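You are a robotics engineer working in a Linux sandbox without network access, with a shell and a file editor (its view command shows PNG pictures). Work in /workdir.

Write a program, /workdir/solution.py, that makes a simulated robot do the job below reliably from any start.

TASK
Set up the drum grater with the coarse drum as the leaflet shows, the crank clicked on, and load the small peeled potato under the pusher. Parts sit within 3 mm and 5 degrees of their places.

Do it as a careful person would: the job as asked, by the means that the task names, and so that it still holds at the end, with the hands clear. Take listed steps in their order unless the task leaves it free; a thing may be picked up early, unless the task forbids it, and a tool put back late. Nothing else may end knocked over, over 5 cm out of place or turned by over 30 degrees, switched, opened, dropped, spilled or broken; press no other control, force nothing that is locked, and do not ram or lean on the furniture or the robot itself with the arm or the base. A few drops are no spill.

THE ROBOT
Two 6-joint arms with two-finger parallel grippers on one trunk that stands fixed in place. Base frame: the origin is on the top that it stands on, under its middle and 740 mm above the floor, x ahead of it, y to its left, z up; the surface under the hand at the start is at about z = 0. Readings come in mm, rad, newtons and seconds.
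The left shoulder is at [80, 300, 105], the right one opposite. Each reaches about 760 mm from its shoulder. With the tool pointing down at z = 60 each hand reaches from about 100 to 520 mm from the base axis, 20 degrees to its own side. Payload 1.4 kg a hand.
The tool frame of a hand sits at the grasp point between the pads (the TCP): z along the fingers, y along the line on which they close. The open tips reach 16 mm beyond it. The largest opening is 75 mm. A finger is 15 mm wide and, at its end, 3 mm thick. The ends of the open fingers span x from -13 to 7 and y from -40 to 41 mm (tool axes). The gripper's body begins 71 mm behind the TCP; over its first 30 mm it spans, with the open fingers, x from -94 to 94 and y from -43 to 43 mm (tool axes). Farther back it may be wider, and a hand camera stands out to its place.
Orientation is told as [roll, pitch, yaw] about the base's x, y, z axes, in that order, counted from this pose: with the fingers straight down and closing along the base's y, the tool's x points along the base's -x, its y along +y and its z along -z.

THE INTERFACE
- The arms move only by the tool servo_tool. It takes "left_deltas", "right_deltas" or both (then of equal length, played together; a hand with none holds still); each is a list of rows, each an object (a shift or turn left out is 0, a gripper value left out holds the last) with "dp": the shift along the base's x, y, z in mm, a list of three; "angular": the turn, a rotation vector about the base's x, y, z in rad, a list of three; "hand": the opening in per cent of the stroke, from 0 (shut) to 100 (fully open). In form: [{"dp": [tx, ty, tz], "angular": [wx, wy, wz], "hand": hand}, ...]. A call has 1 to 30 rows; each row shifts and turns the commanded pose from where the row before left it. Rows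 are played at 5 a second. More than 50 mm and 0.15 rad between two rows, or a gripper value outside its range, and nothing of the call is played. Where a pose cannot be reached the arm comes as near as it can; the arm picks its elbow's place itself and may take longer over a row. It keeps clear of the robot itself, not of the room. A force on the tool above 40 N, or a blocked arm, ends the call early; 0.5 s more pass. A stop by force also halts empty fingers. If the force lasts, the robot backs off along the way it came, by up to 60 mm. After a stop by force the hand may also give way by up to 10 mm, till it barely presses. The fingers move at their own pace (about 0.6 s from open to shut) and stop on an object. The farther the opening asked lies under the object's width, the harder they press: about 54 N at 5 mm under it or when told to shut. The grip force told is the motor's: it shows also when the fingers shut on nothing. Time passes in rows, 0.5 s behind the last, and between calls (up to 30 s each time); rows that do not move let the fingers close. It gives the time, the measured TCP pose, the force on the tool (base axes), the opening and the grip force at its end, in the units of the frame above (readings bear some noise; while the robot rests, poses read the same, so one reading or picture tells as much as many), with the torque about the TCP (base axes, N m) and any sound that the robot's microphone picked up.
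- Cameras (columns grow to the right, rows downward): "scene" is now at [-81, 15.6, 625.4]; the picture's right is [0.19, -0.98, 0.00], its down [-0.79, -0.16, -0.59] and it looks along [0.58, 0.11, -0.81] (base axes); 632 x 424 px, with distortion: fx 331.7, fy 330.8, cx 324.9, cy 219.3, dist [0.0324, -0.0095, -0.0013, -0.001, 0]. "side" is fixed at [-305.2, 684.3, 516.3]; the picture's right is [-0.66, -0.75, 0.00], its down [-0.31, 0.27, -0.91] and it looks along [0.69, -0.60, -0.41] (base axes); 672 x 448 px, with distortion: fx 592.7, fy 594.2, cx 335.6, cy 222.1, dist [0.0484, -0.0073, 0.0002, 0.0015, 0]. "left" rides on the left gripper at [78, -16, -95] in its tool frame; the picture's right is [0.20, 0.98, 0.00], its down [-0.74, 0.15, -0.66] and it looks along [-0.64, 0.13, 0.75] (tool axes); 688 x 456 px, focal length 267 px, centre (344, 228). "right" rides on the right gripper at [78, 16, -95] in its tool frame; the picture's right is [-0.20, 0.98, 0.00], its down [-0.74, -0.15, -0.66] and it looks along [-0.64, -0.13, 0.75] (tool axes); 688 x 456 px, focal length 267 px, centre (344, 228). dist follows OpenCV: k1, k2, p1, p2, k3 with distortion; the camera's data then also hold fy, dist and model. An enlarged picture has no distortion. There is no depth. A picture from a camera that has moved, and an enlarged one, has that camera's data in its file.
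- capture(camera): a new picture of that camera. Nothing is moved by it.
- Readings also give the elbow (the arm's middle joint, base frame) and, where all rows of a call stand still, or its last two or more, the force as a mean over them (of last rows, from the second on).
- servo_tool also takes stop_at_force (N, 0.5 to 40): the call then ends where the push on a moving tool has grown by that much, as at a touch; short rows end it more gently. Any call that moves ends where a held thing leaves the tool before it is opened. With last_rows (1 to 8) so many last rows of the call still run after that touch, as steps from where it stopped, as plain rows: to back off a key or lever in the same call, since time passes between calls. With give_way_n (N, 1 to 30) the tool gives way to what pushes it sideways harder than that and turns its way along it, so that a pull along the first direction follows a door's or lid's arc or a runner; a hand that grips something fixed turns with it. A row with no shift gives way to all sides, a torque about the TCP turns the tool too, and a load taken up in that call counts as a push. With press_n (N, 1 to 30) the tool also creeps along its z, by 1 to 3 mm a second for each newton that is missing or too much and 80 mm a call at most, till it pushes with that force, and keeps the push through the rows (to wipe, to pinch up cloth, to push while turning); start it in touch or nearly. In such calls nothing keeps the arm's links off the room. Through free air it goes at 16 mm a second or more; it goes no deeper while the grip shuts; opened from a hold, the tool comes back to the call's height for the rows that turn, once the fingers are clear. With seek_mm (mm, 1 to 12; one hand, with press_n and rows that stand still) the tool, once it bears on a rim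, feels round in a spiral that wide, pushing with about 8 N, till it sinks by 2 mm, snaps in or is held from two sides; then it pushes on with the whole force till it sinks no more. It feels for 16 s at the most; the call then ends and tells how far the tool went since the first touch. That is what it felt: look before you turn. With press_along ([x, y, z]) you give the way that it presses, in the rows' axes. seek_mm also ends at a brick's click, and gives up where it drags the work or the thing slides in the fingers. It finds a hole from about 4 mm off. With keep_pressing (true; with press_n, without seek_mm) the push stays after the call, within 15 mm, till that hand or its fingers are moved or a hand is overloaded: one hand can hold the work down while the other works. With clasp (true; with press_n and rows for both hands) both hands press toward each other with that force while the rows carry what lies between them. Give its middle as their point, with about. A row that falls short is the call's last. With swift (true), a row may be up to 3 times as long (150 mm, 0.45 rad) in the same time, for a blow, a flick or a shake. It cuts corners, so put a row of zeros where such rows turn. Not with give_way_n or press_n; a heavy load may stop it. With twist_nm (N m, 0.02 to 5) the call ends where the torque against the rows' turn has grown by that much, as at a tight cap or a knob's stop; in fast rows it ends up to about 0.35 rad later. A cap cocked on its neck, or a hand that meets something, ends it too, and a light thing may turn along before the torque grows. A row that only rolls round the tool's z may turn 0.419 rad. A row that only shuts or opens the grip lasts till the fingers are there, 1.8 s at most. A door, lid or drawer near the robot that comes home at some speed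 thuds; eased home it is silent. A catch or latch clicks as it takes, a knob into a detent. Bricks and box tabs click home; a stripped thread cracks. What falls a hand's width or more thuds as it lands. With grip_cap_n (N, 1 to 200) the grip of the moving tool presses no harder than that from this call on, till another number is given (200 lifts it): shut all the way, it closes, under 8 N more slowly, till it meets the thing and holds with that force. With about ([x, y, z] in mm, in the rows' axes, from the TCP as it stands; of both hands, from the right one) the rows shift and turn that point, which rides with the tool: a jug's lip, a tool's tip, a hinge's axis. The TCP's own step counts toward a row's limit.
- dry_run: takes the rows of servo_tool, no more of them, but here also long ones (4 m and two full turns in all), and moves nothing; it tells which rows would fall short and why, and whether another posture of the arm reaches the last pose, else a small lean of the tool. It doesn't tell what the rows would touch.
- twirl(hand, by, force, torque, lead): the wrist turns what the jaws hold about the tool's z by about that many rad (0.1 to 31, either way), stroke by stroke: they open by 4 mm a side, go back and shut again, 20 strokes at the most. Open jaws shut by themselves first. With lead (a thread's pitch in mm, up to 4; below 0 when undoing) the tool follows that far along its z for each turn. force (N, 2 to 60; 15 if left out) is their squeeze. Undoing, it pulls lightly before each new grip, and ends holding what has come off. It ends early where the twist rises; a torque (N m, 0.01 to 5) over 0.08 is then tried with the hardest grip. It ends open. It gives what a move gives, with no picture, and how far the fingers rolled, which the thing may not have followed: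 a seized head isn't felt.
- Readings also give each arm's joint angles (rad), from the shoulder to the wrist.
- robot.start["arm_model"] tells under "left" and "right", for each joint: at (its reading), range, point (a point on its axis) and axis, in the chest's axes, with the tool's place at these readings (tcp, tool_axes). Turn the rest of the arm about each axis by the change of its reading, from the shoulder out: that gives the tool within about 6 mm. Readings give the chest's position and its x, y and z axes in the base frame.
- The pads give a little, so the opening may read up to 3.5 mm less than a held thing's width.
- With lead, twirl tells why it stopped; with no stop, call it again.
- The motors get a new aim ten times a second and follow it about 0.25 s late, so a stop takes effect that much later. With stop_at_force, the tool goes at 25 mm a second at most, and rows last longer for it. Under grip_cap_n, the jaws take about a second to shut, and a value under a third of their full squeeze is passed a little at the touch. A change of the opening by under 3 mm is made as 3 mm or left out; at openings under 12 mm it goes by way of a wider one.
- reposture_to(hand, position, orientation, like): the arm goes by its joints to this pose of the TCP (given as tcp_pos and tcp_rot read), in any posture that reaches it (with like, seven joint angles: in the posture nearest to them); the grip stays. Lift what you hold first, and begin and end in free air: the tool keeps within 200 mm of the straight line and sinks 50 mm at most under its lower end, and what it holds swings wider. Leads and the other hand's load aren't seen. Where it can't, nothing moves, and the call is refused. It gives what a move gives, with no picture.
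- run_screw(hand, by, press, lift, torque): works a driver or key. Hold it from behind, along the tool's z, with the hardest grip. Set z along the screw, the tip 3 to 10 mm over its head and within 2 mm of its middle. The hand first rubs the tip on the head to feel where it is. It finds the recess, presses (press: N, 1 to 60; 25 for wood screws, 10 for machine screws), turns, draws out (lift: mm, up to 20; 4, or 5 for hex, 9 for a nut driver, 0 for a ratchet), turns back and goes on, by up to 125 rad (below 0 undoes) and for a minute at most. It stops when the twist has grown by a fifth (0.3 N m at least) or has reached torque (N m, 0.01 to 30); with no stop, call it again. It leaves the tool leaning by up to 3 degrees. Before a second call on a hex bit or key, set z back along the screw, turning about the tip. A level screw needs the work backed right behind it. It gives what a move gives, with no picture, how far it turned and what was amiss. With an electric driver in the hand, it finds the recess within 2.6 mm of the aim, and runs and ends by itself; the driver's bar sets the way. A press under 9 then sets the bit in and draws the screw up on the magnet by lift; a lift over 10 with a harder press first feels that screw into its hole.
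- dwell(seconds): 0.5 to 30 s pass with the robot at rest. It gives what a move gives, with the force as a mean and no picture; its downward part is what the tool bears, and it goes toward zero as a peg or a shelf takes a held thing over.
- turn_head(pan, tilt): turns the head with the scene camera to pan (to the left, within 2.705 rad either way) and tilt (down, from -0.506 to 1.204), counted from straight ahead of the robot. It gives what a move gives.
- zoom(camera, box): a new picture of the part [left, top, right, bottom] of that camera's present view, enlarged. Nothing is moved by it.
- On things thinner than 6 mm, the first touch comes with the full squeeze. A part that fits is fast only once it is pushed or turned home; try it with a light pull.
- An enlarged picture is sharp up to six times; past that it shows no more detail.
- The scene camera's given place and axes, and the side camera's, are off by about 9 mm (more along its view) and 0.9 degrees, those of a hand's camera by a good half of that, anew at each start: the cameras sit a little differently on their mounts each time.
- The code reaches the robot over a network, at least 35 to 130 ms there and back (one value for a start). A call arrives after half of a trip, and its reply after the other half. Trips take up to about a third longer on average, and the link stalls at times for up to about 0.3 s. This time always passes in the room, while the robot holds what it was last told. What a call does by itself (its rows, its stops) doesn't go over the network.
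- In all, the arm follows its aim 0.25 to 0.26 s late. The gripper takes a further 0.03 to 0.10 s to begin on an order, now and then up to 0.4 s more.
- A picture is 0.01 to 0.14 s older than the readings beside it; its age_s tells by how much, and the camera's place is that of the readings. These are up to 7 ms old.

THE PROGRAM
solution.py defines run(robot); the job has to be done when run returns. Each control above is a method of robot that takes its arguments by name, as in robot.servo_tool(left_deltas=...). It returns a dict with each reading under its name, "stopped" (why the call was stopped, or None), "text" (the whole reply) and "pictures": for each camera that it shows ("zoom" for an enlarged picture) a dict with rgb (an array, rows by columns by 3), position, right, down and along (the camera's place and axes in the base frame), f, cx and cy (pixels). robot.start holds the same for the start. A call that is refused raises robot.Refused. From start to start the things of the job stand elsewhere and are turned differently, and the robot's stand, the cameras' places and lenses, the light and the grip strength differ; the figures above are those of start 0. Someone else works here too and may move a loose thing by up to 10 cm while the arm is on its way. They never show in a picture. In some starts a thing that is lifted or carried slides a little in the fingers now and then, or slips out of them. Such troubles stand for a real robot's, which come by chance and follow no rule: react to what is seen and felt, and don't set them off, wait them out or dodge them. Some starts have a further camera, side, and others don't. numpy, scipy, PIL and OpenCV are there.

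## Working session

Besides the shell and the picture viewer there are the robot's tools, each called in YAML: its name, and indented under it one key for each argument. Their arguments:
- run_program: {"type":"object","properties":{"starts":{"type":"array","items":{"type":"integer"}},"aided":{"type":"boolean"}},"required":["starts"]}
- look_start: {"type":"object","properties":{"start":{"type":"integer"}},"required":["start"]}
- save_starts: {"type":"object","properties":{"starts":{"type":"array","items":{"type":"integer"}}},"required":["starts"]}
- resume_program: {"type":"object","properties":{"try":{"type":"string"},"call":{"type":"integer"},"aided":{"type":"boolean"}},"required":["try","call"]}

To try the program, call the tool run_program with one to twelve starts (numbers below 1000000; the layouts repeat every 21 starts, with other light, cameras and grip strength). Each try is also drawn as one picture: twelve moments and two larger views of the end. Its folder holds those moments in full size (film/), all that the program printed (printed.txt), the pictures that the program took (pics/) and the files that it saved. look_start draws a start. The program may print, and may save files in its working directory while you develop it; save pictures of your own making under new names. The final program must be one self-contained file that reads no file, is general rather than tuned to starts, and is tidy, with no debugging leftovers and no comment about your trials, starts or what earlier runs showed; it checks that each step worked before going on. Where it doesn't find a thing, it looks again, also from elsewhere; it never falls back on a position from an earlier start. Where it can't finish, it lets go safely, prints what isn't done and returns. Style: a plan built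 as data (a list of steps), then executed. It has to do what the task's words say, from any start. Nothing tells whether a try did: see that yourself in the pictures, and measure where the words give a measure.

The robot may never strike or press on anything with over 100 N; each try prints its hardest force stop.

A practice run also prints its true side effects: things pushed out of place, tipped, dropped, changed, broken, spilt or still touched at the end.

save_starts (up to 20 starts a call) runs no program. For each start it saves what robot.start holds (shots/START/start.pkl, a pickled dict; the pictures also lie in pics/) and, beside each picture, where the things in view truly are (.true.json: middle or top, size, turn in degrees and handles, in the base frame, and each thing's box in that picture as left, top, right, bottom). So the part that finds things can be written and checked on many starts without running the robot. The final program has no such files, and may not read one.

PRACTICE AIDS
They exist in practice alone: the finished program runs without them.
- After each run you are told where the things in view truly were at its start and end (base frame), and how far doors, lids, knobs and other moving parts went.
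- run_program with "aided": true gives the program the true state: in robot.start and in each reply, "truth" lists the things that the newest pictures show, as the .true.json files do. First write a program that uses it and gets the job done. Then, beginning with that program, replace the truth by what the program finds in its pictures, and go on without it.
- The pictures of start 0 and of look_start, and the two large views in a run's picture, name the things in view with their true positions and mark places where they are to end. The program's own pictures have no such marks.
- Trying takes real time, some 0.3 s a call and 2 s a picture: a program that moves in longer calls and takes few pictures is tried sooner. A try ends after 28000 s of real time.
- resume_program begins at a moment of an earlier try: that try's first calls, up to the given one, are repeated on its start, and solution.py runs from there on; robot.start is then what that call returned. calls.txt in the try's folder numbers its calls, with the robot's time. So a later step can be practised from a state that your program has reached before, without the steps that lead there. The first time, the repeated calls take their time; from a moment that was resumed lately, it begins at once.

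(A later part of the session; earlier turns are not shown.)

```bash
cd /workdir; cat src/j_job.py
```

```text
# ----------------------------------------------------------------------------
# Skills
# ----------------------------------------------------------------------------

# Postures that keep the right arm out of the head's view; the second bares what the first hides.
PARKED = np.array([[-1.65, -0.1, 1.55, 1.3, 0, 0], [-2.35, 0.25, 1.25, 1.4, 0, 0]])
WAITING = np.array([-0.95, -0.3, 1.45, 1.35, 0, 0])    # with a part in the hand, over the table
SQUEEZE = {'potato': 5}
EMPTY = 1.2                     # shut fingers that hold nothing read less than this
BASE_YAW = -90 * DEG            # the drum's side to the left, the crank's to the right, the pin's to the robot
BASE_REACH = (255, 320)         # how far ahead both hands get at all sides of the grater
SLIDING = slack((3, 1.2, 3), (2.5, 5, 2.5))
# Where a part is offered, try after try, beside the place at which its seat is seen.
PECKS = [(0, 0), (0, 0), (1.4, 0), (-1.4, 0), (0, 1.4), (0, -1.4), (1.8, 1.8), (-1.8, -1.8), (1.8, -1.8), (-1.8, 1.8)]


class Job:
    def __init__(self, robot):
        self.body = Body(robot)
        self.sight, self.arms = Sight(self.body), self.body.arms
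        self.grips, self.exits, self.watchers = {}, {}, []
        self.origin, self.goes, self.is_clicked = None, 0, False

    # Moving about

    def obstacles(self, arm, *apart):
        other = self.arms[OTHER[arm.side]]
        things = [*self.sight.things, *self.sight.plates, *self.sight.cradles.values(), TRUNK, other.hand, other.links]
        return [t for t in things if t is not arm.held and t not in apart]

    def travel(self, arm, q):
        path = Space(arm, self.obstacles(arm)).route(arm.q, q)
        if path is None:
            raise Trouble('the %s arm finds no free way' % arm.side)
        for posture in path:
            self.body.play({arm: arm.along_joints(posture)})

    def park(self, *arms, posture=0):
        for arm in arms:
            q = (WAITING if arm.held else PARKED[posture]) * (-SIDE[arm.side], 1, 1, 1, 1, 1)
            if np.abs(q - arm.q).max() > 0.1:
                self.travel(arm, q)

    def unfold(self):
        """Raises both hands clear of whatever lies under them, and swings them aside."""
        paths = {}
        for arm in self.arms.values():
            H = arm.hand.T
            across = np.cross(Z, unit((H[:3, 3] - column(arm.side)) * [1, 1, 0]))
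            if H[2, 3] < 200:
                paths[arm] = arm.along_line(nudged(H, np.concatenate([(220 - H[2, 3]) * Z, -0.45 * across])), 14)
        if paths:
            self.body.play(paths)
        self.body.play({arm: arm.along_joints(PARKED[0] * (-SIDE[side], 1, 1, 1, 1, 1))
                        for side, arm in self.arms.items()})
        self.sight.calibrate_hands()

    def tidy_up(self):
        """Frees both hands from whatever they were at, and parks them; a part that is well held stays in its hand."""
        self.watchers = []
        for arm in sorted(self.arms.values(), key=lambda a: a.held is None):
            if arm.held:
                self.withdraw(arm)
            if arm in self.grips and not arm.held:
                self.body.relax(arm)
                self.body.fingers([arm], self.grips.pop(arm).opening, 20)
            self.leave(arm)
        for arm in sorted(self.arms.values(), key=lambda a: a.held is not None):
            self.park(arm)
        for arm in self.arms.values():
            if arm.held and (self.goes > 1 or not succeeds(self.check_hold, arm)):
                self.set_aside(arm)

    def take_stock(self):
        """Looks over the whole table; while a part is missing, again with the arms elsewhere, then from the hands."""
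        self.tidy_up()
        self.sight.survey()
        if self.sight.missing():
            self.park(*self.arms.values(), posture=1)
            self.sight.survey()
        if 'potato' in self.sight.missing() and self.is_on('crank') and not self.is_on('pusher'):
            succeeds(self.peek)
        for arm in self.arms.values():
            self.park(*self.arms.values())
            if self.sight.missing() and not arm.held:
                succeeds(self.look_down, [arm], at(300, 190 * SIDE[arm.side], 170))
                self.sight.seek(arm.camera)
        self.park(*self.arms.values())
        self.is_clicked = self.is_clicked and self.is_on('crank')

    # Looking

    def see(self, things, arm):
        """Looks at things from a hand and from the head, and makes sure that they are where they were."""
        around = [t for t in self.sight.things if t not in things
                  and (t.name in ('board', 'base') or on_seat(t) and t.name != 'potato')]
        arms = [*self.watchers, arm]
        cameras = [self.sight.head, *(a.camera for a in arms)]
        if any(np.linalg.norm(a.hand.slack[:3], 2) > 5 for a in arms):
            self.sight.look(things, cameras, around, wide=True)
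        return self.sight.look(things, cameras, around)

    def vantages(self, arm, spot, slopes, *more_obstacles):
        """Free postures in which a hand's camera looks past its fingers at a spot, downward by these many degrees."""
        eyes = np.array([frame(spot, rot(a * DEG * Z) @ rot(b * DEG * Y) @ X, Z) @ turn(c * DEG * Z) @ pose(-back * Z)
                         for a in range(0, 360, 15) for b in slopes for c in range(0, 360, 30) for back in (210, 280)])
        glances = np.array([turn(np.array(angles) * DEG) for angles in ((-22, 0, 0), (-8, 35, 0), (-8, -35, 0))])
        q, room = inverse(arm.side, (eyes[:, None] @ glances).reshape(-1, 4, 4) @ inv(arm.camera.local))
        q = q[room > 0.25]
        q = q[::len(q) // 500 + 1]
        return q[Space(arm, [*self.obstacles(arm), *more_obstacles]).clearance(q) > 35] if len(q) else q

    def look_down(self, arms, spot):
        """Brings the camera of one of the hands over a spot; gives the arm."""
        choices = [(arm, q) for arm in arms for q in self.vantages(arm, spot, (75, 85))
                   if not hidden_by(arm.ghost(q)[:1], apply(forward(arm.side, q), arm.camera.local[:3, 3]),
                                    circle(spot, 35, Z, 8)).any()]
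        arm, q = min(choices, key=lambda choice: np.linalg.norm(choice[1] - choice[0].q))
        self.travel(arm, q)
        return arm

    def peek(self):
        """Looks for the potato down the hopper with a hand's camera, for the head sees too little of it."""
        housing = self.sight['housing']
        arm = self.look_down(self.arms.values(), apply(housing.T, at(z=156)))
        self.see([housing], arm)
        self.sight.is_seated('potato', self.sight.close_up(arm.camera, [housing]))

    def watch(self, arm, end):
        """Brings the idle hand to where its camera sees from the side how a held part meets its seat."""
        idle, thing, seat = self.arms[OTHER[arm.side]], arm.held, SEATS[arm.held.name]
        parent, head = self.sight[seat.on], self.sight.head.T[:3, 3]
        mouth = apply(parent.T, apply(seat.local, seat.lead) - seat.touch * seat.way)
        q = self.vantages(idle, mouth, (0, 15, 30, 45), *arm.ghost(arm.solve(end)))
        marks = np.vstack([apply(t.T, t.shape.skin(12)) for t in (thing, parent)])
        marks = marks[np.argsort(np.linalg.norm(marks - mouth, axis=1))[:70]]
        screens = [t for t in self.sight.scenery() if t not in (thing, parent, idle.hand, idle.links)]

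        def worth(posture):
            eye = apply(forward(idle.side, posture), idle.camera.local[:3, 3])
            own = idle.ghost(posture)
            shown = 1 - hidden_by(screens + own[:1], eye, marks).mean() - hidden_by(own, head, marks).mean()
            aside = np.linalg.norm(np.cross(unit(eye - mouth), unit(head - mouth)))
            return shown * aside ** 2 - 0.0005 * np.linalg.norm(eye - mouth) - 0.03 * np.linalg.norm(posture - idle.q)

        best = max(q, key=worth, default=None)
        LOG.append('watch %.2f of %d' % (worth(best) if len(q) else 0, len(q)))  # DEV
        if len(q) and worth(best) > 0.15 and succeeds(self.travel, idle, best):
            self.watchers = [idle]

    def check_hold(self, arm, *others):
        """Looks how the part lies in the fingers, for it may have slid."""
        loosen(arm.held, SLIDING, at())
        self.see([arm.held, *others], arm)

    # Handling

    def reach(self, arm, thing, grip, within=1.6):
        """Brings the fingers to their places on a thing, by eye."""
        self.body.fingers([arm], grip.opening, 20)
        expected = thing.centre
        arm.tried.append(thing.T @ grip.local)
        self.travel(arm, arm.solve(thing.T @ grip.local @ pose(-grip.back * Z)))
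        self.grips[arm], self.exits[arm] = grip, [arm.hand.T]
        fit = self.see([thing], arm)
        if np.linalg.norm(thing.centre - expected) > 22 or not thing.parent and self.sight.turns_out_otherwise(thing, fit):
            raise Trouble('the %s lies otherwise than it seemed' % thing.name)
        rest = apply(thing.T @ grip.local, hand_skin(arm.side, int(grip.opening))[1])
        if clearance(rest, self.obstacles(arm, thing), 0) < 1.5 + 0.3 * np.linalg.norm(thing.centre - expected).clip(0, 12):
            raise Trouble('the %s hand has no room at the %s' % (arm.side, thing.name))
        spare = 0
        for back in (grip.back - 12, 0, 0):
            T = thing.T @ grip.local @ pose(-back * Z)
            if gap(arm.hand.T, T @ pose(-spare * Z))[0] < within:
                break
            if self.body.settle(arm, T @ pose(-spare * Z)) > 2.2 and not back:
                spare = 1.5
                self.body.line(arm, arm.hand.T @ pose(-6 * Z), 3)
                if self.body.settle(arm, T @ pose(-spare * Z)) > 5:
                    raise Trouble('the %s hand is held off the %s' % (arm.side, thing.name))
            self.see([thing], arm)
        arm.tried.pop()

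    def close_on(self, arm, thing, grip, force):
        self.body.fingers([arm], 0, force)
        LOG.append('opening %.1f' % arm.opening)  # DEV
        if not max(grip.width - 5, EMPTY) < arm.opening < grip.width + 5:
            arm.tried.append(arm.hand.T)
            raise Trouble('the fingers did not close on the %s' % thing.name)

    def pick(self, arm, thing, grip):
        self.reach(arm, thing, grip)
        self.close_on(arm, thing, grip, SQUEEZE.get(thing.name, 200))
        self.origin, self.goes, self.exits[arm] = thing.T, 0, [shifted(arm.hand.T, LIFT * Z)]
        thing.attach(arm.hand)
        thing.slack, arm.held = np.zeros((6, 6)), thing
        self.leave(arm)
        self.check_hold(arm)

    def leave(self, arm):
        """Takes a hand out into free air by the way that it came."""
        for T in self.exits.pop(arm, ()):
            self.body.line(arm, T, 5, partly=True)

    def let_go(self, arm, parent=None):
        thing, arm.held = arm.held, None
        if thing:
            thing.attach(parent)
            thing.slack = np.zeros((6, 6))
            loosen(thing, slack(2, 2.5))
        self.exits[arm] = [arm.hand.T @ pose(-self.grips[arm].back * Z)]
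        self.body.relax(arm)
        self.body.fingers([arm], self.grips.pop(arm).opening, 20)
        self.leave(arm)

    def as_held(self, arm):
        return self.grips[arm]._replace(local=inv(arm.held.local))

    def hand_over(self, giver, posture, grip):
        """Holds a part out, and has the other hand take it."""
        thing, taker = giver.held, self.arms[OTHER[giver.side]]
        self.travel(giver, posture)
        self.check_hold(giver)
        self.watchers = [giver]
        self.reach(taker, thing, grip)
        self.close_on(taker, thing, grip, SQUEEZE.get(thing.name, 200))
        self.watchers, self.exits[taker], taker.held = [], [], thing
        self.let_go(giver, taker.hand)
        self.park(giver)
        self.check_hold(taker)

    def put_down(self, arm, T):
        """Sets the held part down at T; if it cannot be seen in the fingers, the hand feels its way from higher up."""
        thing = arm.held
        self.travel(arm, arm.solve(shifted(T, LIFT * Z) @ inv(thing.local)))
        height = 7 if succeeds(self.check_hold, arm) else 30
        self.exits[arm] = [arm.hand.T]
        self.body.settle(arm, shifted(T, height * Z) @ inv(thing.local))
        lead = apply(thing.local, thing.shape.centre)
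        self.body.advance(arm, shifted(T, -6 * Z) @ inv(thing.local), -Z, lead, lambda left: 2, lambda left: 0.5)
        self.let_go(arm)
        self.sight.forget(thing)
        self.park(arm)

    def withdraw(self, arm):
        """Draws the held part back into free air, unless it has left the fingers or sticks on its seat."""
        thing = arm.held
        self.body.fingers([arm], 0, SQUEEZE.get(thing.name, 200))
        LOG.append('opening %.1f' % arm.opening)  # DEV
        if arm.opening < EMPTY:
            arm.held = None
            return self.sight.forget(thing)
        for T in self.exits.pop(arm, ()):
            way = unit(T[:3, 3] - arm.hand.T[:3, 3])
            if self.body.advance(arm, T, way, at(), lambda left: 8, lambda left: 0.3) > 12:
                self.let_go(arm)
                return self.sight.forget(thing)

    def set_aside(self, arm):
        """Sets the held part down: where it was, else steadily on a free spot, else there as it hangs in the hand."""
        thing, spots = arm.held, self.free_spots(arm.held)
        corners = np.vstack([apply(thing.local, thing.shape.corners), finger_skin(round(arm.opening)) + 3 * Z])
        hanging = [pose(spot + corners[:, 2].max() * Z, rot(yaw * DEG * Z) @ TOOL_DOWN) @ thing.local
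                   for spot in spots for yaw in range(0, 360, 30)]
        for poses in (variants(thing.name, self.origin), rest_poses(thing.name, spots).reshape(-1, 4, 4), hanging):
            cost = prospects(arm, thing.name, [self.as_held(arm)], np.array(poses), LIFT * Z, self.obstacles(arm), 0.2)
            if np.isfinite(cost.min()):
                return self.put_down(arm, poses[cost.argmin()])
        raise Trouble('there is no place to set the %s down' % thing.name)

    def free_spots(self, thing):
        """A few places, far apart, where a thing can be set down."""
        radius, spots = np.linalg.norm(np.sort(thing.shape.half)[1:]) + 8, []
        others = [t for t in self.sight.things + self.sight.plates + [TRUNK] if t is not thing and t.name != 'board']
        grid = [at(x, y) for x in range(110, 440, 25) for y in range(-480, 481, 25)]
        grid = np.array([spot + self.sight.level(spot) * Z for spot in grid])
        room = np.min([t.shape.height_over(apply(inv(t.T), grid + 15 * Z), 200) for t in others], 0)
        for spot in grid[np.argsort(-np.minimum(room, 120) + 0.1 * np.abs(grid[:, 1]))][:(room > radius).sum()]:
            if len(spots) < 5 and all(np.linalg.norm(spot - s) > 130 for s in spots) and self.sight.is_bare(spot, radius):
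                spots.append(spot)
        home = thing.centre if thing.parent is None else apply(self.origin, thing.shape.centre)
        return spots + [at(*home[:2], self.sight.level(home))] * (thing.name not in CRADLES or not spots)

    def itinerary(self, thing, strict):
        obstacles = {arm: self.obstacles(arm, thing) for arm in self.arms.values()}
        return Itinerary(thing, self.sight[SEATS[thing.name].on].T, obstacles, lambda: self.free_spots(thing), strict)

    def take_up(self, thing):
        """Picks a part up by the grip that best leads to its seat, with less room to spare if need be."""
        self.sight.note_cradle(thing)
        for strict in (1.0, 0.6, 0.2):
            cost, arm, grip, start = self.itinerary(thing, strict).first_grip()
            if np.isfinite(cost):
                thing.attach(None, start)
                return self.pick(arm, thing, grip)
        raise Trouble('no hand can bring the %s to its place' % thing.name)

    def fetch(self, name):
        """Gets a part into a hand in such a way that it can go to its seat; gives the arm."""
        for _ in range(8):
            thing, arm = self.sight[name], next((arm for arm in self.arms.values() if arm.held), None)
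            if arm is None:
                self.take_up(thing)
                continue
            cost, kind, *where = self.itinerary(thing, 1.0).next_leg(arm, self.as_held(arm))
            if not np.isfinite(cost):
                self.goes = 2
                raise Trouble('the %s lies askew in the fingers' % name)
            if kind == 'seat':
                self.goes += 1
                return arm
            if kind == 'pass':
                self.hand_over(arm, *where)
            else:
                self.put_down(arm, *where)
                self.take_stock()
        raise Trouble('no grip on the %s leads to its place' % name)

    def free_hands(self, keep=None):
        """Sets down whatever is held, but for the part of this name."""
        for arm in self.arms.values():
            if arm.held and arm.held.name != keep:
                self.set_aside(arm)
                self.take_stock()

    def insert(self, arm, backer=None):
        """Brings the held part before its seat, lines it up by eye and feels it in; against a backer, till it clicks."""
        thing = arm.held
        seat, parent = SEATS[thing.name], self.sight[SEATS[thing.name].on]
        ends, extra, back = goals(thing.name, parent.T)
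        cost = prospects(arm, thing.name, [self.as_held(arm)], ends, back, self.obstacles(arm), 0.3)[:, 0] + extra
        if not np.isfinite(cost.min()):
            raise Trouble('the %s lies askew in the fingers' % thing.name)
        end = inv(parent.T) @ ends[cost.argmin()]

        def hand_at(distance):
            return parent.T @ shifted(end, (seat.short - distance) * seat.way) @ inv(thing.local)

        def lead():
            return apply(thing.local, seat.lead)

        def limit(distance):
            return seat.push if (distance < over + 7 if backer else over - 1 < distance < entry - 5) else seat.nudge

        arm.tried.append(hand_at(seat.short))
        self.travel(arm, arm.solve(hand_at(seat.clear + STAND_OFF)))
        self.exits[arm] = [arm.hand.T]
        if not backer and seat.play < 2:
            self.watch(arm, hand_at(seat.short))
        self.check_hold(arm, parent)
        across, over = np.eye(3)[seat.way == 0], 18 if backer else 0 if seat.short else 5
        entry, clicks = seat.touch - seat.short + over, self.body.clicks
        for peck in PECKS[:None if seat.play < 2 else 2]:
            aside, way = parent.T[:3, :3] @ (peck @ across), parent.T[:3, :3] @ seat.way
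            for distance in (5, 5, 5) if any(peck) else (10, 5, 5, 5):
                self.body.settle(arm, shifted(hand_at(seat.touch + distance), aside), lead(), way)
                self.see([thing, parent], arm)
                T = shifted(hand_at(seat.touch + distance), aside)
                off = np.linalg.norm(np.cross(apply(T, lead()) - apply(arm.hand.T, lead()), way))
                LOG.append('off %.1f %.1f' % (off, gap(T, arm.hand.T)[1] / DEG))  # DEV
                if distance < 10 and off < 1.0 and gap(T, arm.hand.T)[1] < 1.5 * DEG:
                    break
            left = self.body.advance(arm, shifted(hand_at(seat.short - over), aside), way, lead(), limit,
                                     lambda d: 1.0 if d > entry - 4 else 0.3, backer) - over
            LOG.append('left %.1f' % left)  # DEV
            self.body.relax(*filter(None, (arm, backer)))
            if self.body.clicks > clicks if backer else left < max(4, 0.3 * (seat.touch - seat.short)):
                return
            self.body.line(arm, shifted(arm.hand.T, (left + seat.short - seat.touch - 8) * way), 4)
            self.check_hold(arm, parent)
        raise Trouble('the %s does not go in' % thing.name)

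    def approach(self, thing, ways, poses, travel, sides=SIDE):
        """The best arm and way of those given to take hold of a seated part; the part is turned to suit it."""
        costs = {side: prospects(self.arms[side], thing.name, ways(side), poses, travel,
                                 self.obstacles(self.arms[side], thing)) for side in sides}
        side = min(sides, key=lambda s: costs[s].min())
        if not np.isfinite(costs[side].min()):
            raise Trouble('no hand gets at the %s' % thing.name)
        start, k = np.unravel_index(costs[side].argmin(), costs[side].shape)
        thing.attach(thing.parent, poses[start])
        return self.arms[side], ways(side)[k]

    def bear_on(self, thing, sides=SIDE):
        """Brings the fingertips of a hand just before the place where a part is pushed home; gives the arm."""
        way = thing.parent.T[:3, :3] @ SEATS[thing.name].way
        arm, grip = self.approach(thing, functools.partial(pushes, thing.name), variants(thing.name, thing.T),
                                  max(0, miss(thing)[0]) * way, sides)
        self.reach(arm, thing, grip._replace(local=shifted(grip.local, -6 * way @ thing.T[:3, :3])))
        self.exits[arm].insert(0, arm.hand.T)
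        return arm

    def push(self, arm, thing, force, backer=None):
        """Pushes a part along its way with the fingertips till it goes no farther."""
        way, short = thing.parent.T[:3, :3] @ SEATS[thing.name].way, max(0, miss(thing)[0])
        lead = apply(inv(arm.hand.T), apply(thing.T, self.grips[arm].point) - 6 * way)
        spare = 4 + 0.35 * force
        left = self.body.advance(arm, shifted(arm.hand.T, (6 + short + spare) * way), way, lead,
                                 lambda d: force, lambda d: 0.7, backer)
        thing.local = shifted(thing.local, np.clip(short + spare - left, 0, short) * SEATS[thing.name].way)
        reseat(thing, 0.7, 2.5)

    def brace_drum(self):
        """Bears on the drum's rim, so that the drum stays in while the crank is pushed on; gives the arm."""
        backer = self.bear_on(self.sight['drum'], ['left'])
        self.push(backer, self.sight['drum'], 2)
        return backer

    # The steps

    def base_way(self, base):
        """Poses through which the base can slide and turn to stand well for the work."""
        others = [t for t in self.sight.things + self.sight.plates + [TRUNK] if base not in t.lineage()]
        here, yaw = base.T[:3, 3], yaw_of(base.T)
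        rim = base.shape.solids[0].corners[:24] * (1, 1, 0)
        rim = np.concatenate([np.linspace(rim, np.roll(rim, 1, 0), 7).reshape(-1, 3)[::2] + h * Z for h in (5, 30)])

        def room(poses):
            points = apply(np.array(poses), rim).reshape(-1, 3)
            return np.min([t.shape.height_over(apply(inv(t.T), points)) for t in others], 0).reshape(len(poses), -1).min(1)

        def leg(a, b, yaw_a, yaw_b):
            count = int(max(np.linalg.norm(b - a) / 9, abs(yaw_b - yaw_a) / (9 * DEG))) + 1
            return [pose(a + t * (b - a), rot((yaw_a + t * (yaw_b - yaw_a)) * Z)) for t in np.arange(1, count + 1) / count]

        grid = here + np.array([at(x, y) for x in range(-120, 121, 8) for y in range(-104, 105, 8)])
        free = room([pose(spot, rot(BASE_YAW * Z)) for spot in grid])
        cost = (np.abs(grid[:, 0] - np.clip(grid[:, 0], *BASE_REACH)) + 3 * np.maximum(0, 22 - free)
                + 0.15 * np.linalg.norm(grid - here, axis=1) + np.where(free > 6, 0, 1e3))
        there, swing = grid[cost.argmin()], wrap(BASE_YAW - yaw)
        if abs(swing) < 12 * DEG and np.linalg.norm(there - here) < 28:
            return []
        best, least = None, room([base.T])[0] - 1
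        for pivot in grid[np.argsort(np.linalg.norm(grid - here, axis=1) + np.linalg.norm(grid - there, axis=1))][:400:3]:
            for end in (yaw + swing, yaw + swing - math.copysign(2 * math.pi, swing))[:1 + (abs(swing) > 2.4)]:
                turning = leg(pivot, pivot, yaw, end)
                way = leg(here, pivot, yaw, yaw) + turning + leg(pivot, there, end, end)
                worth = min(room(turning).min(), 16) - 0.12 * len(way)
                if (best is None or worth > best[0]) and room(way).min() > min(least, 5):
                    best = worth, way
        if best is None:
            raise Trouble('there is no room to turn the base')
        return best[1]

    def set_base(self, name):
        """Slides the base round by its post, most of its weight taken off."""
        base = self.sight[name]
        for _ in range(5):
            way, choices = self.base_way(base), []
            if not way:
                return
            for side, arm in self.arms.items():
                ways = [g for g in grips('base', side) if g.local[2, 2] < -0.75]
                cost = prospects(arm, 'base', ways, np.array([base.T] + way), at(), self.obstacles(arm, base))
                for grip, along in zip(ways, cost.T):
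                    count = int(np.cumprod(np.isfinite(along)).sum())
                    choices.append((count - 0.5 * along[:count].max(initial=0), count, side, grip))
            _, count, side, grip = max(choices, key=lambda choice: choice[0])
            if count < 2:
                raise Trouble('no hand can take the base by its post')
            arm = self.arms[side]
            self.reach(arm, base, grip, 2.5)
            self.close_on(arm, base, grip, 200)
            held = inv(base.T) @ arm.hand.T
            lift = wrench_at(arm.hand.T, apply(base.T, at(35)), 7 * Z)
            try:
                self.body.drag(arm, [T @ held for T in way[:count - 1] + way[count - 2:count - 1]],
                               lift * (1, 1, 1, 0, 0, 0), [0, 1, 5], np.array([12, 12, 1200]))
            finally:
                T = arm.hand.T @ inv(held)
                base.local = pose(T[:3, 3] * (1, 1, 0), rot(yaw_of(T) * Z))
                loosen(base, level_slack(4, 4))
            self.let_go(arm)
            self.see([base], arm)
            self.park(arm)
        raise Trouble('the base does not come round')

    def fit(self, name):
        """Puts a part on its seat."""
        arm = self.fetch(name)
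        thing, seat = arm.held, SEATS[name]
        self.insert(arm)
        self.let_go(arm, self.sight[seat.on])
        if name == 'potato':
            self.sight.forget(thing)
            return self.peek()
        if seat.way[2]:
            thing.local = shifted(thing.local, miss(thing)[0] * seat.way)
        reseat(thing, 0.5, 2.5)
        self.see([thing, thing.parent], arm)

    def push_home(self, name):
        thing = self.sight[name]
        arm = self.bear_on(thing)
        self.push(arm, thing, SEATS[name].push)
        self.body.relax(arm)
        self.leave(arm)
        self.see([thing, thing.parent], arm)

    def slide_on_crank(self, name):
        """Pushes the crank on by its knob, against the other hand."""
        arm = self.fetch(name)
        crank = arm.held
        self.insert(arm, self.brace_drum())
        self.is_clicked = True
        self.let_go(arm, self.sight['housing'])
        self.sight.forget(crank)

    def click_crank(self, name):
        """Pushes the crank's hub with the fingertips, against the other hand, till it clicks or will go no farther."""
        backer, crank, clicks = self.brace_drum(), self.sight[name], self.body.clicks
        arm = self.bear_on(crank, ['right'])
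        self.push(arm, crank, SEATS[name].push + 4, backer)
        self.body.relax(arm, backer)
        self.leave(arm)
        self.see([crank, crank.parent], arm)
        self.is_clicked = self.body.clicks > clicks or miss(crank)[0] < 1.2

    def hang_crank(self, name):
        """Takes the knob lightly and brings it under the shaft; a little past, for the drum's play springs back."""
        crank, seat = self.sight[name], SEATS[name]
        past = turn(math.copysign(1.8 * DEG, -apply(crank.local, KNOB)[1]) * X)

        def home():
            return crank.parent.T @ shifted(seat.local @ past, -miss(crank)[0] * seat.way)

        def swing():
            return apply(home(), KNOB) - apply(crank.T, KNOB)

        def ways(side):
            return [grip for grip in grips(name, side) if grip.point is KNOB and abs(grip.local[1, 1]) > 0.45]

        arm, grip = self.approach(crank, ways, crank.T[None], swing())
        self.reach(arm, crank, grip)
        self.close_on(arm, crank, grip, 6)
        for _ in range(3):
            self.see([crank, crank.parent], arm)
            LOG.append('knob off %.1f' % miss(crank)[1])  # DEV
            if np.linalg.norm(swing()) < 1.3:
                break
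            self.body.settle(arm, shifted(arm.hand.T, swing()))
            crank.attach(crank.parent, home())
            loosen(crank, slack(0, (3, 0, 0)))
        self.let_go(arm)
        self.see([crank, crank.parent], arm)

    # What has been reached

    def base_stands(self, name):
        base = self.sight.get(name)
        return bool(base) and (any(thing.parent is base for thing in self.sight.things) or not self.base_way(base))

    def is_on(self, name):
        return self.sight.is_on(name)

    def is_home(self, name):
        return self.is_on(name) and miss(self.sight[name])[0] < (4 if name == 'pusher' else 2)

    def is_in_line(self, name):
        return self.is_on(name) and miss(self.sight[name])[1] < (3.2 if name == 'crank' else 2.3)

    def has_clicked(self, name):
        return self.is_clicked
```

```bash
cd /workdir; cat src/k_plan.py src/h_sight.py
```

```text
# ----------------------------------------------------------------------------
# The plan
# ----------------------------------------------------------------------------

# What a step is to do, how, with which part, how that is told, how often it is tried,
# and whether the later steps can go on without it.
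Step = collections.namedtuple('Step', 'aim skill part is_done tries can_wait')
PLAN = [
    Step('turn the base to face the hands', Job.set_base, 'base', Job.base_stands, 4, True),
    Step('set the bowl on the base', Job.fit, 'bowl', Job.is_on, 6, False),
    Step('centre the bowl in its ring', Job.fit, 'bowl', Job.is_in_line, 2, True),
    Step('set the housing on the post', Job.fit, 'housing', Job.is_on, 6, False),
    Step('press the housing down', Job.push_home, 'housing', Job.is_home, 2, True),
    Step('start the pin in its hole', Job.fit, 'pin', Job.is_on, 6, False),
    Step('push the pin home', Job.push_home, 'pin', Job.is_home, 4, True),
    Step('slide the coarse drum in', Job.fit, 'drum', Job.is_on, 6, False),
    Step('push the drum home', Job.push_home, 'drum', Job.is_home, 4, True),
    Step('push the crank on the shaft', Job.slide_on_crank, 'crank', Job.is_on, 6, False),
    Step('click the crank home', Job.click_crank, 'crank', Job.has_clicked, 3, True),
    Step('hang the crank straight down', Job.hang_crank, 'crank', Job.is_in_line, 3, True),
    Step('load the potato', Job.fit, 'potato', Job.is_on, 6, False),
    Step('set the pusher in the hopper', Job.fit, 'pusher', Job.is_on, 6, False),
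    Step('ease the pusher down on the potato', Job.push_home, 'pusher', Job.is_home, 1, True),
]


def run(robot):
    job, tries = Job(robot), collections.Counter()
    succeeds(job.unfold)
    while any(succeeds(job.take_stock) for _ in range(4)):
        open_steps = [step for step in PLAN if not step.is_done(job, step.part)]
        step = next((s for s in open_steps if tries[s] < s.tries or not s.can_wait), None)
        if step is None or tries[step] == step.tries:
            break
        tries[step] += 1
        if succeeds(job.free_hands, step.part) and succeeds(step.skill, job, step.part):
            for arm in job.arms.values():
                arm.shy, arm.tried = 0.0, []
    succeeds(job.free_hands)
    for step in PLAN:
        if not step.is_done(job, step.part):
            print('Not done: %s.' % step.aim)
# ----------------------------------------------------------------------------
# Finding things and keeping track of them
# ----------------------------------------------------------------------------

HEAD_AIM = {'pan': -0.1, 'tilt': 0.95}
CELL = 100.0
CELLS = [at(x, y) for x in np.arange(50, 651, CELL) for y in np.arange(-600, 601, CELL)]
FLAT = ('board', 'leaflet', 'base')
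TOPS = {'board': 10.0, 'base': 14.5}
PARTS = ('fine drum', 'housing', 'bowl', 'drum', 'pusher', 'potato', 'crank', 'pin')
LYING = slack((3.5, 3.5, 1.8), 3)    # of a part that the head alone has seen
LOOK_ALIKE = {'housing': turn(math.pi * Z), 'pusher': turn(math.pi / 2 * Z)}
# A thing's telling colour, the least of it that shows (square mm), and the least support for a find.
SIGNS = {'board': ('wood', 9000, 0.3), 'leaflet': ('black', 300, 0.3), 'base': ('green', 4500, 0.4),
         'drum': ('red', 300, 0.4), 'fine drum': ('yellow', 300, 0.4), 'pusher': ('green', 1200, 0.4),
         'potato': ('potato', 300, 0.4), 'crank': ('green', 250, 0.4), 'pin': ('red', 80, 0.4),
         'housing': ('cream', 3000, 0.35), 'bowl': ('steel', 3000, 0.4)}


def root_of(covariance):
    values, vectors = np.linalg.eigh(covariance)
    return vectors * np.sqrt(np.where(values > 1e-10, values, 0))


def widened(S, more):
    return root_of(S @ S.T + more @ more.T)


def loosened(thing, more, about=None):
    """A thing's slack and more, with turns about a point of its parent's frame; turns that don't show are left out."""
    more = more.copy()
    if about is not None:
        more[:3] += np.cross(more[3:].T, thing.local[:3, 3] - about).T
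    S = widened(thing.slack, more)
    if thing.name in ROUND:
        axis = thing.local[:3, :3] @ ROUND[thing.name]
        S[3:] -= (np.eye(3) if thing.name == 'potato' else np.outer(axis, axis)) @ S[3:]
    return S


def loosen(thing, more, about=None):
    thing.slack = loosened(thing, more, about)


def reseat(thing, memory=0.0, along=0.5):
    """Draws what is believed of a seated part back into its seat's play, keeping a share of the rest."""
    seat, T = SEATS[thing.name], in_line(thing)
    if thing.name == 'bowl':
        thing.local, thing.slack = pose(at(*thing.local[:2, 3], seat.local[2, 3])), level_slack(1.5, 0)
        return
    thing.local, thing.slack = nudged(T, memory * step_to(T, thing.local)), memory * thing.slack
    way, fresh = np.abs(seat.way), math.sqrt(1 - memory ** 2)
    loosen(thing, slack(along * way + fresh * seat.play * (1 - way), fresh * 1.2 + way * along * (thing.name == 'crank')))


def age(thing, along=0.5):
    """Lets a thing have shifted a little since it was last seen."""
    if on_seat(thing):
        reseat(thing, 0.5, along)
    else:
        loosen(thing, level_slack(0.7, 0.4) if thing.name in FLAT else slack((0.5, 0.5, 0.3), 0.5))


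def astray(thing):
    """The slack for a thing that is not just where it was: slid in the fingers, along its seat, or on the table."""
    if on_seat(thing):
        return loosened(thing, slack(1.5 + 5 * np.abs(SEATS[thing.name].way), 4))
    if thing.parent:
        return loosened(thing, slack((8, 2, 8), (5, 14, 5)), at())
    return loosened(thing, level_slack(10, 7) if thing.name in FLAT else slack((11, 11, 2), (4, 4, 13)))


def stitch(whole, tiles, size):
    """One picture, size times as large, from enlarged tiles of different brightness."""
    wanted = cv2.resize(whole.rgb, None, fx=size, fy=size).astype(np.float32)
    total, weight = np.zeros_like(wanted), np.full(wanted.shape[:2], 1e-6, np.float32)
    middle = size * (whole.middle + 0.5)
    for tile in tiles:
        k, rgb = size * whole.f / tile['f'], np.asarray(tile['rgb'], np.float32)
        M = np.column_stack([k * np.eye(2), middle - 0.5 - k * (np.array([tile['cx'], tile['cy']]) - 0.5)])
        fade = np.minimum(cv2.distanceTransform(np.pad(np.ones(rgb.shape[:2], np.uint8), 1), cv2.DIST_C, 3), 40)
        fade = cv2.warpAffine(fade[1:-1, 1:-1] - 1, M, weight.shape[::-1])
        rgb = cv2.warpAffine(rgb, M, weight.shape[::-1])
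        a, b = wanted[fade > 0][::37, 1], rgb[fade > 0][::37, 1]
        plain = (np.maximum(a, b) < 240) & (np.minimum(a, b) > 30)
        total += rgb * fade[..., None] * (np.median(a[plain] / b[plain]) if plain.any() else 1)
        weight += fade
    return {'rgb': np.clip(total / weight[..., None], 0, 255).astype(np.uint8), 'f': size * whole.f, 'cx': middle[0], 'cy': middle[1]}


class Sight:
    """What is known of where things are, and the looks that keep it true."""

    def __init__(self, body):
        self.body, self.robot, self.arms = body, body.robot, list(body.arms.values())
        self.things, self.whole, self.view, self.cradles = [], {}, None, {}
        self.body.note(self.robot.turn_head(**HEAD_AIM))
        self.head = Frame('scene', camera_pose(self.robot.capture(camera='scene')['pictures']['scene']))
        self.head.slack = slack(9, 0.9)
        self.plates = [Frame(side + ' plate', pose(column(side) * [1, 1, 0]), SHAPES['plate']) for side in SIDE]
        for arm in self.arms:
            self.whole[arm.camera] = View(arm.camera, self.robot.capture(camera=arm.side)['pictures'][arm.side])
            arm.camera.slack = slack((5.5, 3, 5.5), 0.35)

    def get(self, name):
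        return next((thing for thing in self.things if thing.name == name), None)

    def __getitem__(self, name):
        if not self.get(name):
            raise Trouble('the %s is not to be seen' % name)
        return self.get(name)

    def scenery(self):
        return [*self.things, *self.plates, *(f for arm in self.arms for f in (arm.hand, arm.links))]

    def level(self, spot):
        """The height of the table, board or base under a spot."""
        return max([TOPS[t.name] for t in self.things
                    if t.name in TOPS and t.shape.height_over(apply(inv(t.T), [at(*spot[:2], 5)]))[0] < 0], default=0.0)

    def note_cradle(self, thing):
        """A part that lies as it was laid out has its cradle under it."""
        rise = thing.T[2, 0]
        if thing.name in CRADLES and self.level(thing.centre) and (0.2 < rise < 0.5 or thing.name == 'drum' and rise < 0.1):
            self.cradles[thing.name] = Frame('cradle', pose(thing.T[:3, 3] * (1, 1, 0), rot(yaw_of(thing.T) * Z)),
                                             CRADLES[thing.name])

    def panorama(self, camera, size):
        """All that a camera sees, size times as sharp."""
        whole = self.whole[camera] = View(camera, self.robot.capture(camera=camera.name)['pictures'][camera.name])
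        tile = whole.size // size + (10, 7)
        corners = [(whole.size - tile) * (i, j) // (size - 1) for j in range(size) for i in range(size)]
        tiles = [self.robot.zoom(camera=camera.name, box=[*c.tolist(), *(c + tile).tolist()]) for c in corners]
        return View(camera, stitch(whole, [t['pictures']['zoom'] for t in tiles], size), whole.white)

    def guesses(self, thing, view, ups, cells):
        """The poses in which a thing's lines best match the view, the best first."""
        colour, area, _ = SIGNS[thing.name]
        shape, found = thing.shape, []
        carried = [t for t in self.things if thing in t.lineage()]
        unclaimed = cv2.integral(view.colours[COLOURS.index(colour)] * self.unclaimed(view, colour))
        for cell in cells:
            spot = cell if thing.name in FLAT else cell + self.level(cell) * Z
            middle = spot + shape.half.min() * Z
            scale = view.f / np.linalg.norm(middle - view.camera.T[:3, 3])
            pixel, reach = view.project(middle), (shape.radius + 0.4 * CELL) * scale
            (x0, y0), (x1, y1) = np.clip([pixel - reach, pixel + reach], 0, view.size).astype(int)
            if unclaimed[y1, x1] - unclaimed[y0, x1] - unclaimed[y1, x0] + unclaimed[y0, x0] < area * scale ** 2:
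                continue
            shrink = int(np.clip(shape.radius * scale / 16, 2, 6))
            maps = view.search_maps(shrink)
            reach = np.ceil(np.abs(view.project(middle + 0.55 * CELL * np.array([X + Y, X - Y])) - pixel).max(0) / shrink)
            reach = reach.astype(int)
            for up in ups:
                for yaw in self.headings(thing, up):
                    thing.local = resting(shape, up, spot, yaw)
                    trace = Trace(view, thing, carried, 110)
                    if len(trace) > 20:
                        index, layers, offsets, weights = template(trace, shrink)
                        score = match_template(maps, layers, (trace.pixels[index] + offsets + 0.5) / shrink - 0.5,
                                               weights, -reach, 2 * reach + 1)
                        best = np.unravel_index(score.argmax(), score.shape)
                        there = pixel + shrink * (best[::-1] - reach)
                        rise = 0 if thing.name in FLAT else self.level(view.on_level(there, middle[2])) - spot[2]
                        place = view.on_level(there, middle[2] + rise)
                        found.append((score[best], shifted(thing.local, place - middle)))
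        return [T for _, T in sorted(found, key=lambda item: -item[0])]

    @staticmethod
    def headings(thing, up):
        if thing.name == 'leaflet':
            return np.arange(-12, 13, 4) * DEG
        if thing.name == 'board':
            return np.arange(0, 180, 6) * DEG
        if thing.name == 'potato' or abs(up @ ROUND.get(thing.name, at())) > 0.9:
            return [0.0]
        return np.arange(0, 360, 8 if thing.name == 'base' else 12) * DEG

    def unclaimed(self, view, colour):
        """Where in the view a colour is not that of a thing already found."""
        free = np.ones(view.size[::-1], np.float32)
        for thing in self.things:
            for solid in thing.shape.solids:
                if COLOURS[solid.colour] == colour != 'cream' or thing.name == 'leaflet' and colour != 'cream':
                    outline = cv2.convexHull(view.project(apply(thing.T, solid.corners)).astype(np.int32))
                    cv2.fillConvexPoly(free, outline, 0)
        return free

    def overlap(self, thing):
        """How deep a thing lies in the others."""
        points = apply(thing.T, np.vstack([thing.shape.skin(20), *(s.centre for s in thing.shape.solids)]))
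        others = [o for o in self.scenery() + [TRUNK] if o is not thing and o.name != 'board']
        if thing.name in FLAT:
            return max([2 * thing.shape.half[1] - 30 - np.linalg.norm(o.centre - thing.centre)
                        for o in self.things if o.name == thing.name], default=0)
        return -min(o.shape.height_over(apply(inv(o.T), points)).min() for o in others)

    def search(self, thing, view):
        """Looks all over the view for a thing, and adds it to those known."""
        name, needed, before = thing.name, SIGNS[thing.name][2], thing.local
        cells = [c for c in CELLS if name == 'leaflet' or c[0] < 600]
        best = needed, None
        for ups in RESTS[name]:
            tried = []
            for T in self.guesses(thing, view, ups, cells):
                thing.local = T
                if any(gap(T, U)[0] < 15 and gap(T, U)[1] < 0.35 for U in tried) or self.overlap(thing) > 14:
                    continue
                tried.append(T)
                play = level_slack(10, 5) if name in FLAT else slack((6, 6, 2), (6, 6, 7))
                fit = Fit({thing: play, self.head: self.head.slack * (name in FLAT)}, self.scenery())
                if fit.lock(view, thing, best[0]) and self.overlap(thing) < 8:
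                    trace = Trace(view, thing, self.scenery())
                    score = fit.support[view, thing] * min(1, 0.2 + len(trace) / trace.unhidden)
                    best = max(best, (score, thing.local), key=lambda find: find[0])
                fit.set(0 * fit.u)
                if len(tried) == 8:
                    break
            if best[0] > needed + 0.2:
                break
        thing.local = before if best[1] is None else best[1]
        if best[1] is not None:
            thing.slack, thing.support = level_slack(12, 2) if name in FLAT else LYING, best[0]
            self.things.append(thing)
        return best[1] is not None

    def keep(self, fit):
        """Stores what a fit has told of each frame."""
        covariance = np.linalg.inv(fit.information)
        for f, (_, S, part) in fit.free.items():
            f.slack = root_of(S @ covariance[part, part] @ S.T)
        for arm in self.arms:
            if arm.hand in fit.free:
                _, S, part = fit.free[arm.hand]
                arm.learn(S, fit.u[part], covariance[part, part])

    def calibrate(self, view):
        """Finds where the head's camera truly sits, from the arms' plates and the flat things."""
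        flat = [t for t in self.things if t.name in FLAT]
        fit = Fit({self.head: self.head.slack, **{t: t.slack for t in flat},
                   **{p: level_slack(0.5, 0.2) for p in self.plates}}, self.scenery())
        for thing in flat + self.plates:
            fit.lock(view, thing, 0.25)
        fit.finish()
        self.keep(fit)

    def survey(self):
        """Finds again, in a new panorama from the head, all that has been lost or moved."""
        self.view = None
        view = self.view = self.panorama(self.head, 3)
        for thing in sorted(self.things, key=lambda t: len(t.lineage())):
            if thing in self.things and thing.name != 'leaflet' and not self.confirm(thing, view):
                if thing.name not in FLAT:
                    self.forget(thing)
                else:
                    self.things.remove(thing)
                    if not self.search(thing, view):
                        self.things.append(thing)
        for name in FLAT + PARTS:
            if name == PARTS[0] and np.abs(self.head.slack).max() > 5:
                self.calibrate(view)
            for _ in range(sum(t.name == name for t in self.things), 1 + (name in FLAT[:2])):
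                if not self.is_seated(name, view) and not self.search(Frame(name, shape=SHAPES[name]), view):
                    break
        for thing in self.things:
            if thing.name in PARTS and not thing.parent:
                self.ground(thing)
        view.maps.clear()

    def missing(self):
        return [name for name in ('base', *SEATS) if not self.get(name)]

    def seek(self, camera):
        """Looks for the missing parts in all that a hand's camera sees."""
        view = self.panorama(camera, 2)
        for name in self.missing():
            self.search(Frame(name, shape=SHAPES[name]), view)

    def ground(self, thing):
        """Moves a loose part along the head's line of sight, on which it is least well known, till it rests on something."""
        points, sight = apply(thing.T, thing.shape.corners), self.head.T[:3, 3] - thing.centre
        height = min(points[:, 2].min(), *(t.shape.height_over(apply(inv(t.T), points)).min()
                                           for t in self.things if t.name in TOPS))
        thing.local = shifted(thing.local, -np.clip(height, -5, 4) * sight / sight[2])

    def confirm(self, thing, view):
        """Whether a thing is about where it is taken to be, or too much hidden to tell."""
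        trace = Trace(view, thing, self.scenery())
        if on_seat(thing) and thing.name == 'potato':
            return not self.is_on('pusher') or self.holds_pusher_up()
        if len(trace) < 0.4 * trace.unhidden and not on_seat(thing) or any(arm.held is thing for arm in self.arms):
            return True
        before, is_loose = thing.T, not on_seat(thing) and thing.name not in FLAT
        if on_seat(thing):
            age(thing, 1.5)
        elif not is_loose:
            loosen(thing, level_slack(2, 1.5))
        fit = Fit({thing: slack((3, 3, 0.5), (1, 1, 3)) if is_loose else thing.slack}, self.scenery())
        fit.lock(view, thing, max(SIGNS[thing.name][2], 0 if on_seat(thing) else 0.78 * thing.support))
        if not is_loose:
            self.keep(fit)
        elif gap(before, thing.T)[0] < 3:
            thing.local = before
        else:
            thing.slack = LYING
        LOG.append('%s%d' % (thing.name[:3], 100 * fit.support.get((view, thing), 0)))  # DEV
        return bool(fit.pairs)

    def is_seated(self, name, view):
        """Whether a lost part is on its way into its seat; if so, it is known again."""
        seat = SEATS.get(name)
        parent = seat and self.get(seat.on)
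        if not parent or parent.name != 'base' and not on_seat(parent):
            return False
        thing, finds = Frame(name, seat.local, SHAPES[name], parent), []
        if name == 'potato':
            finds = [(1, thing.local, thing.slack)] * (self.holds_pusher_up() or self.shows_potato(view))
        else:
            turns = [turn(a * DEG * X) for a in range(-48, 97, 16)] if name == 'crank' else [np.eye(4)]
            for short, T in itertools.product(np.arange(-16 * (name == 'pusher'), seat.touch - 3, 12), turns):
                thing.local, thing.slack = shifted(seat.local @ T, -short * seat.way), np.zeros((6, 6))
                reseat(thing, 0, 5)
                fit = Fit({thing: thing.slack}, self.scenery())
                if fit.lock(view, thing, SIGNS[name][2]):
                    self.keep(fit)
                    finds.append((fit.support[view, thing], thing.local, thing.slack))
        if finds:
            _, thing.local, thing.slack = max(finds, key=lambda find: find[0])
            self.things.append(thing)
            LOG.append('seated %s %.2f' % (name, _))  # DEV
        return bool(finds)

    def is_on(self, name):
        return bool(self.get(name)) and on_seat(self[name])

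    def holds_pusher_up(self):
        return self.is_on('pusher') and bool(miss(self['pusher'])[0] > -10)

    def shows_potato(self, view):
        """Whether a hand's view down the hopper shows the potato, which is darker and more yellow in there."""
        pixels = view.project(apply(self['housing'].T, np.vstack([circle(at(z=124), r) for r in (4, 8, 12)])))
        share = np.max([sample(view.colours[COLOURS.index(c)], pixels) for c in ('potato', 'yellow', 'wood')], 0).mean()
        LOG.append('hopper %.2f' % share)  # DEV
        return view.camera is not self.head and bool(share > 0.4)

    def forget(self, thing):
        self.things = [t for t in self.things if thing not in t.lineage()]

    def is_bare(self, spot, radius):
        """Whether the last panorama shows nothing but table or board round a spot."""
        pixels = self.view.project(np.vstack([circle(spot, r, Z, 90) for r in np.arange(4, radius, 2.0)]))
        slope = np.hypot(*(sample(s, pixels) for s in self.view.slopes)).max(-1)
        return self.view.inside(pixels).all() and (slope > 6).mean() < 0.004

    def close_up(self, camera, things):
        """An enlarged picture of as much of the things as a camera sees, or None."""
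        whole, margin = self.whole[camera], 9 if camera is self.head else 28
        pixels = np.vstack([Trace(whole, thing, self.scenery(), 120).pixels for thing in things])
        if len(pixels) < 16:
            return None
        low, high = pixels.min(0) - margin, pixels.max(0) + margin
        size = np.clip(((high - low) / whole.size).max(), 1 / 6, 1) * whole.size
        corner = np.clip((low + high - size) / 2, 0, whole.size - size)
        box = np.concatenate([corner, corner + size]).astype(int).tolist()
        return View(camera, self.robot.zoom(camera=camera.name, box=box)['pictures']['zoom'], whole.white)

    def look(self, things, cameras, around=(), wide=False):
        """Takes pictures of things and mends all poses by them; things around them help where they show.

        A thing has to be found by one camera at least, and a single one by the last, unless it is hidden from that.
        """
        views = [self.close_up(c, [*things, *around] if wide and c is not self.head else things) for c in cameras]
        views = [view for view in views if view]
        frames = dict.fromkeys(f for thing in [*things, *around, *cameras] for f in thing.lineage())
        for f in frames:
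            if f.shape in SHAPES.values():
                age(f)
        slacks = {f: f.slack for f in frames}
        wider = {**slacks, **{f: astray(f) for f in (*things, *(t.lineage()[-1] for t in things if on_seat(t)))}}
        wider.update({arm.hand: widened(arm.hand.slack, slack(5, 1)) for arm in self.arms if arm.hand in frames})
        fit, wanted = match([slacks, wider], self.scenery(), views, things, around)
        self.keep(fit)
        for view, thing in wanted:
            is_needed = view.camera is cameras[-1] and len(things) == 1
            if not any(t is thing and (v is view or not is_needed) for v, t in fit.pairs):
                if thing.name in PARTS and not thing.parent:
                    self.forget(thing)
                raise Trouble('the %s is not where it was' % thing.name)
        return fit

    def calibrate_hands(self):
        """Finds where the hands' cameras truly sit, from the fingers at a few openings."""
        fits = {arm: Fit({arm.camera: arm.camera.slack}, []) for arm in self.arms}
        for opening in (STROKE, 40, 12):
            self.body.fingers(self.arms, opening)
            for arm, fit in fits.items():
                fingers = Frame('fingers', shape=Shape(*finger_solids(round(arm.opening, 1))), parent=arm.hand)
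                fit.lock(self.close_up(arm.camera, [fingers]), fingers)
        for fit in fits.values():
            fit.finish()
            self.keep(fit)

    def turns_out_otherwise(self, thing, fit):
        """Whether the pictures of a look fit a thing better the other way round; if so, it is turned."""
        views = [view for view, seen in fit.pairs if seen is thing]
        if thing.name not in LOOK_ALIKE or not views:
            return False
        start, results = thing.local, []
        for change in (np.eye(4), LOOK_ALIKE[thing.name]):
            thing.local = start @ change
            trial = Fit({thing: slack(2, 1.5)}, self.scenery())
            _, support = trial.polish([(view, thing) for view in views], trial.u, trial.information, (3, 1.6, 1))
            results.append((np.mean(list(support.values())), thing.local))
        better = results[1][0] > results[0][0] + 0.025
        thing.local = results[1][1] if better else start
        return better
```

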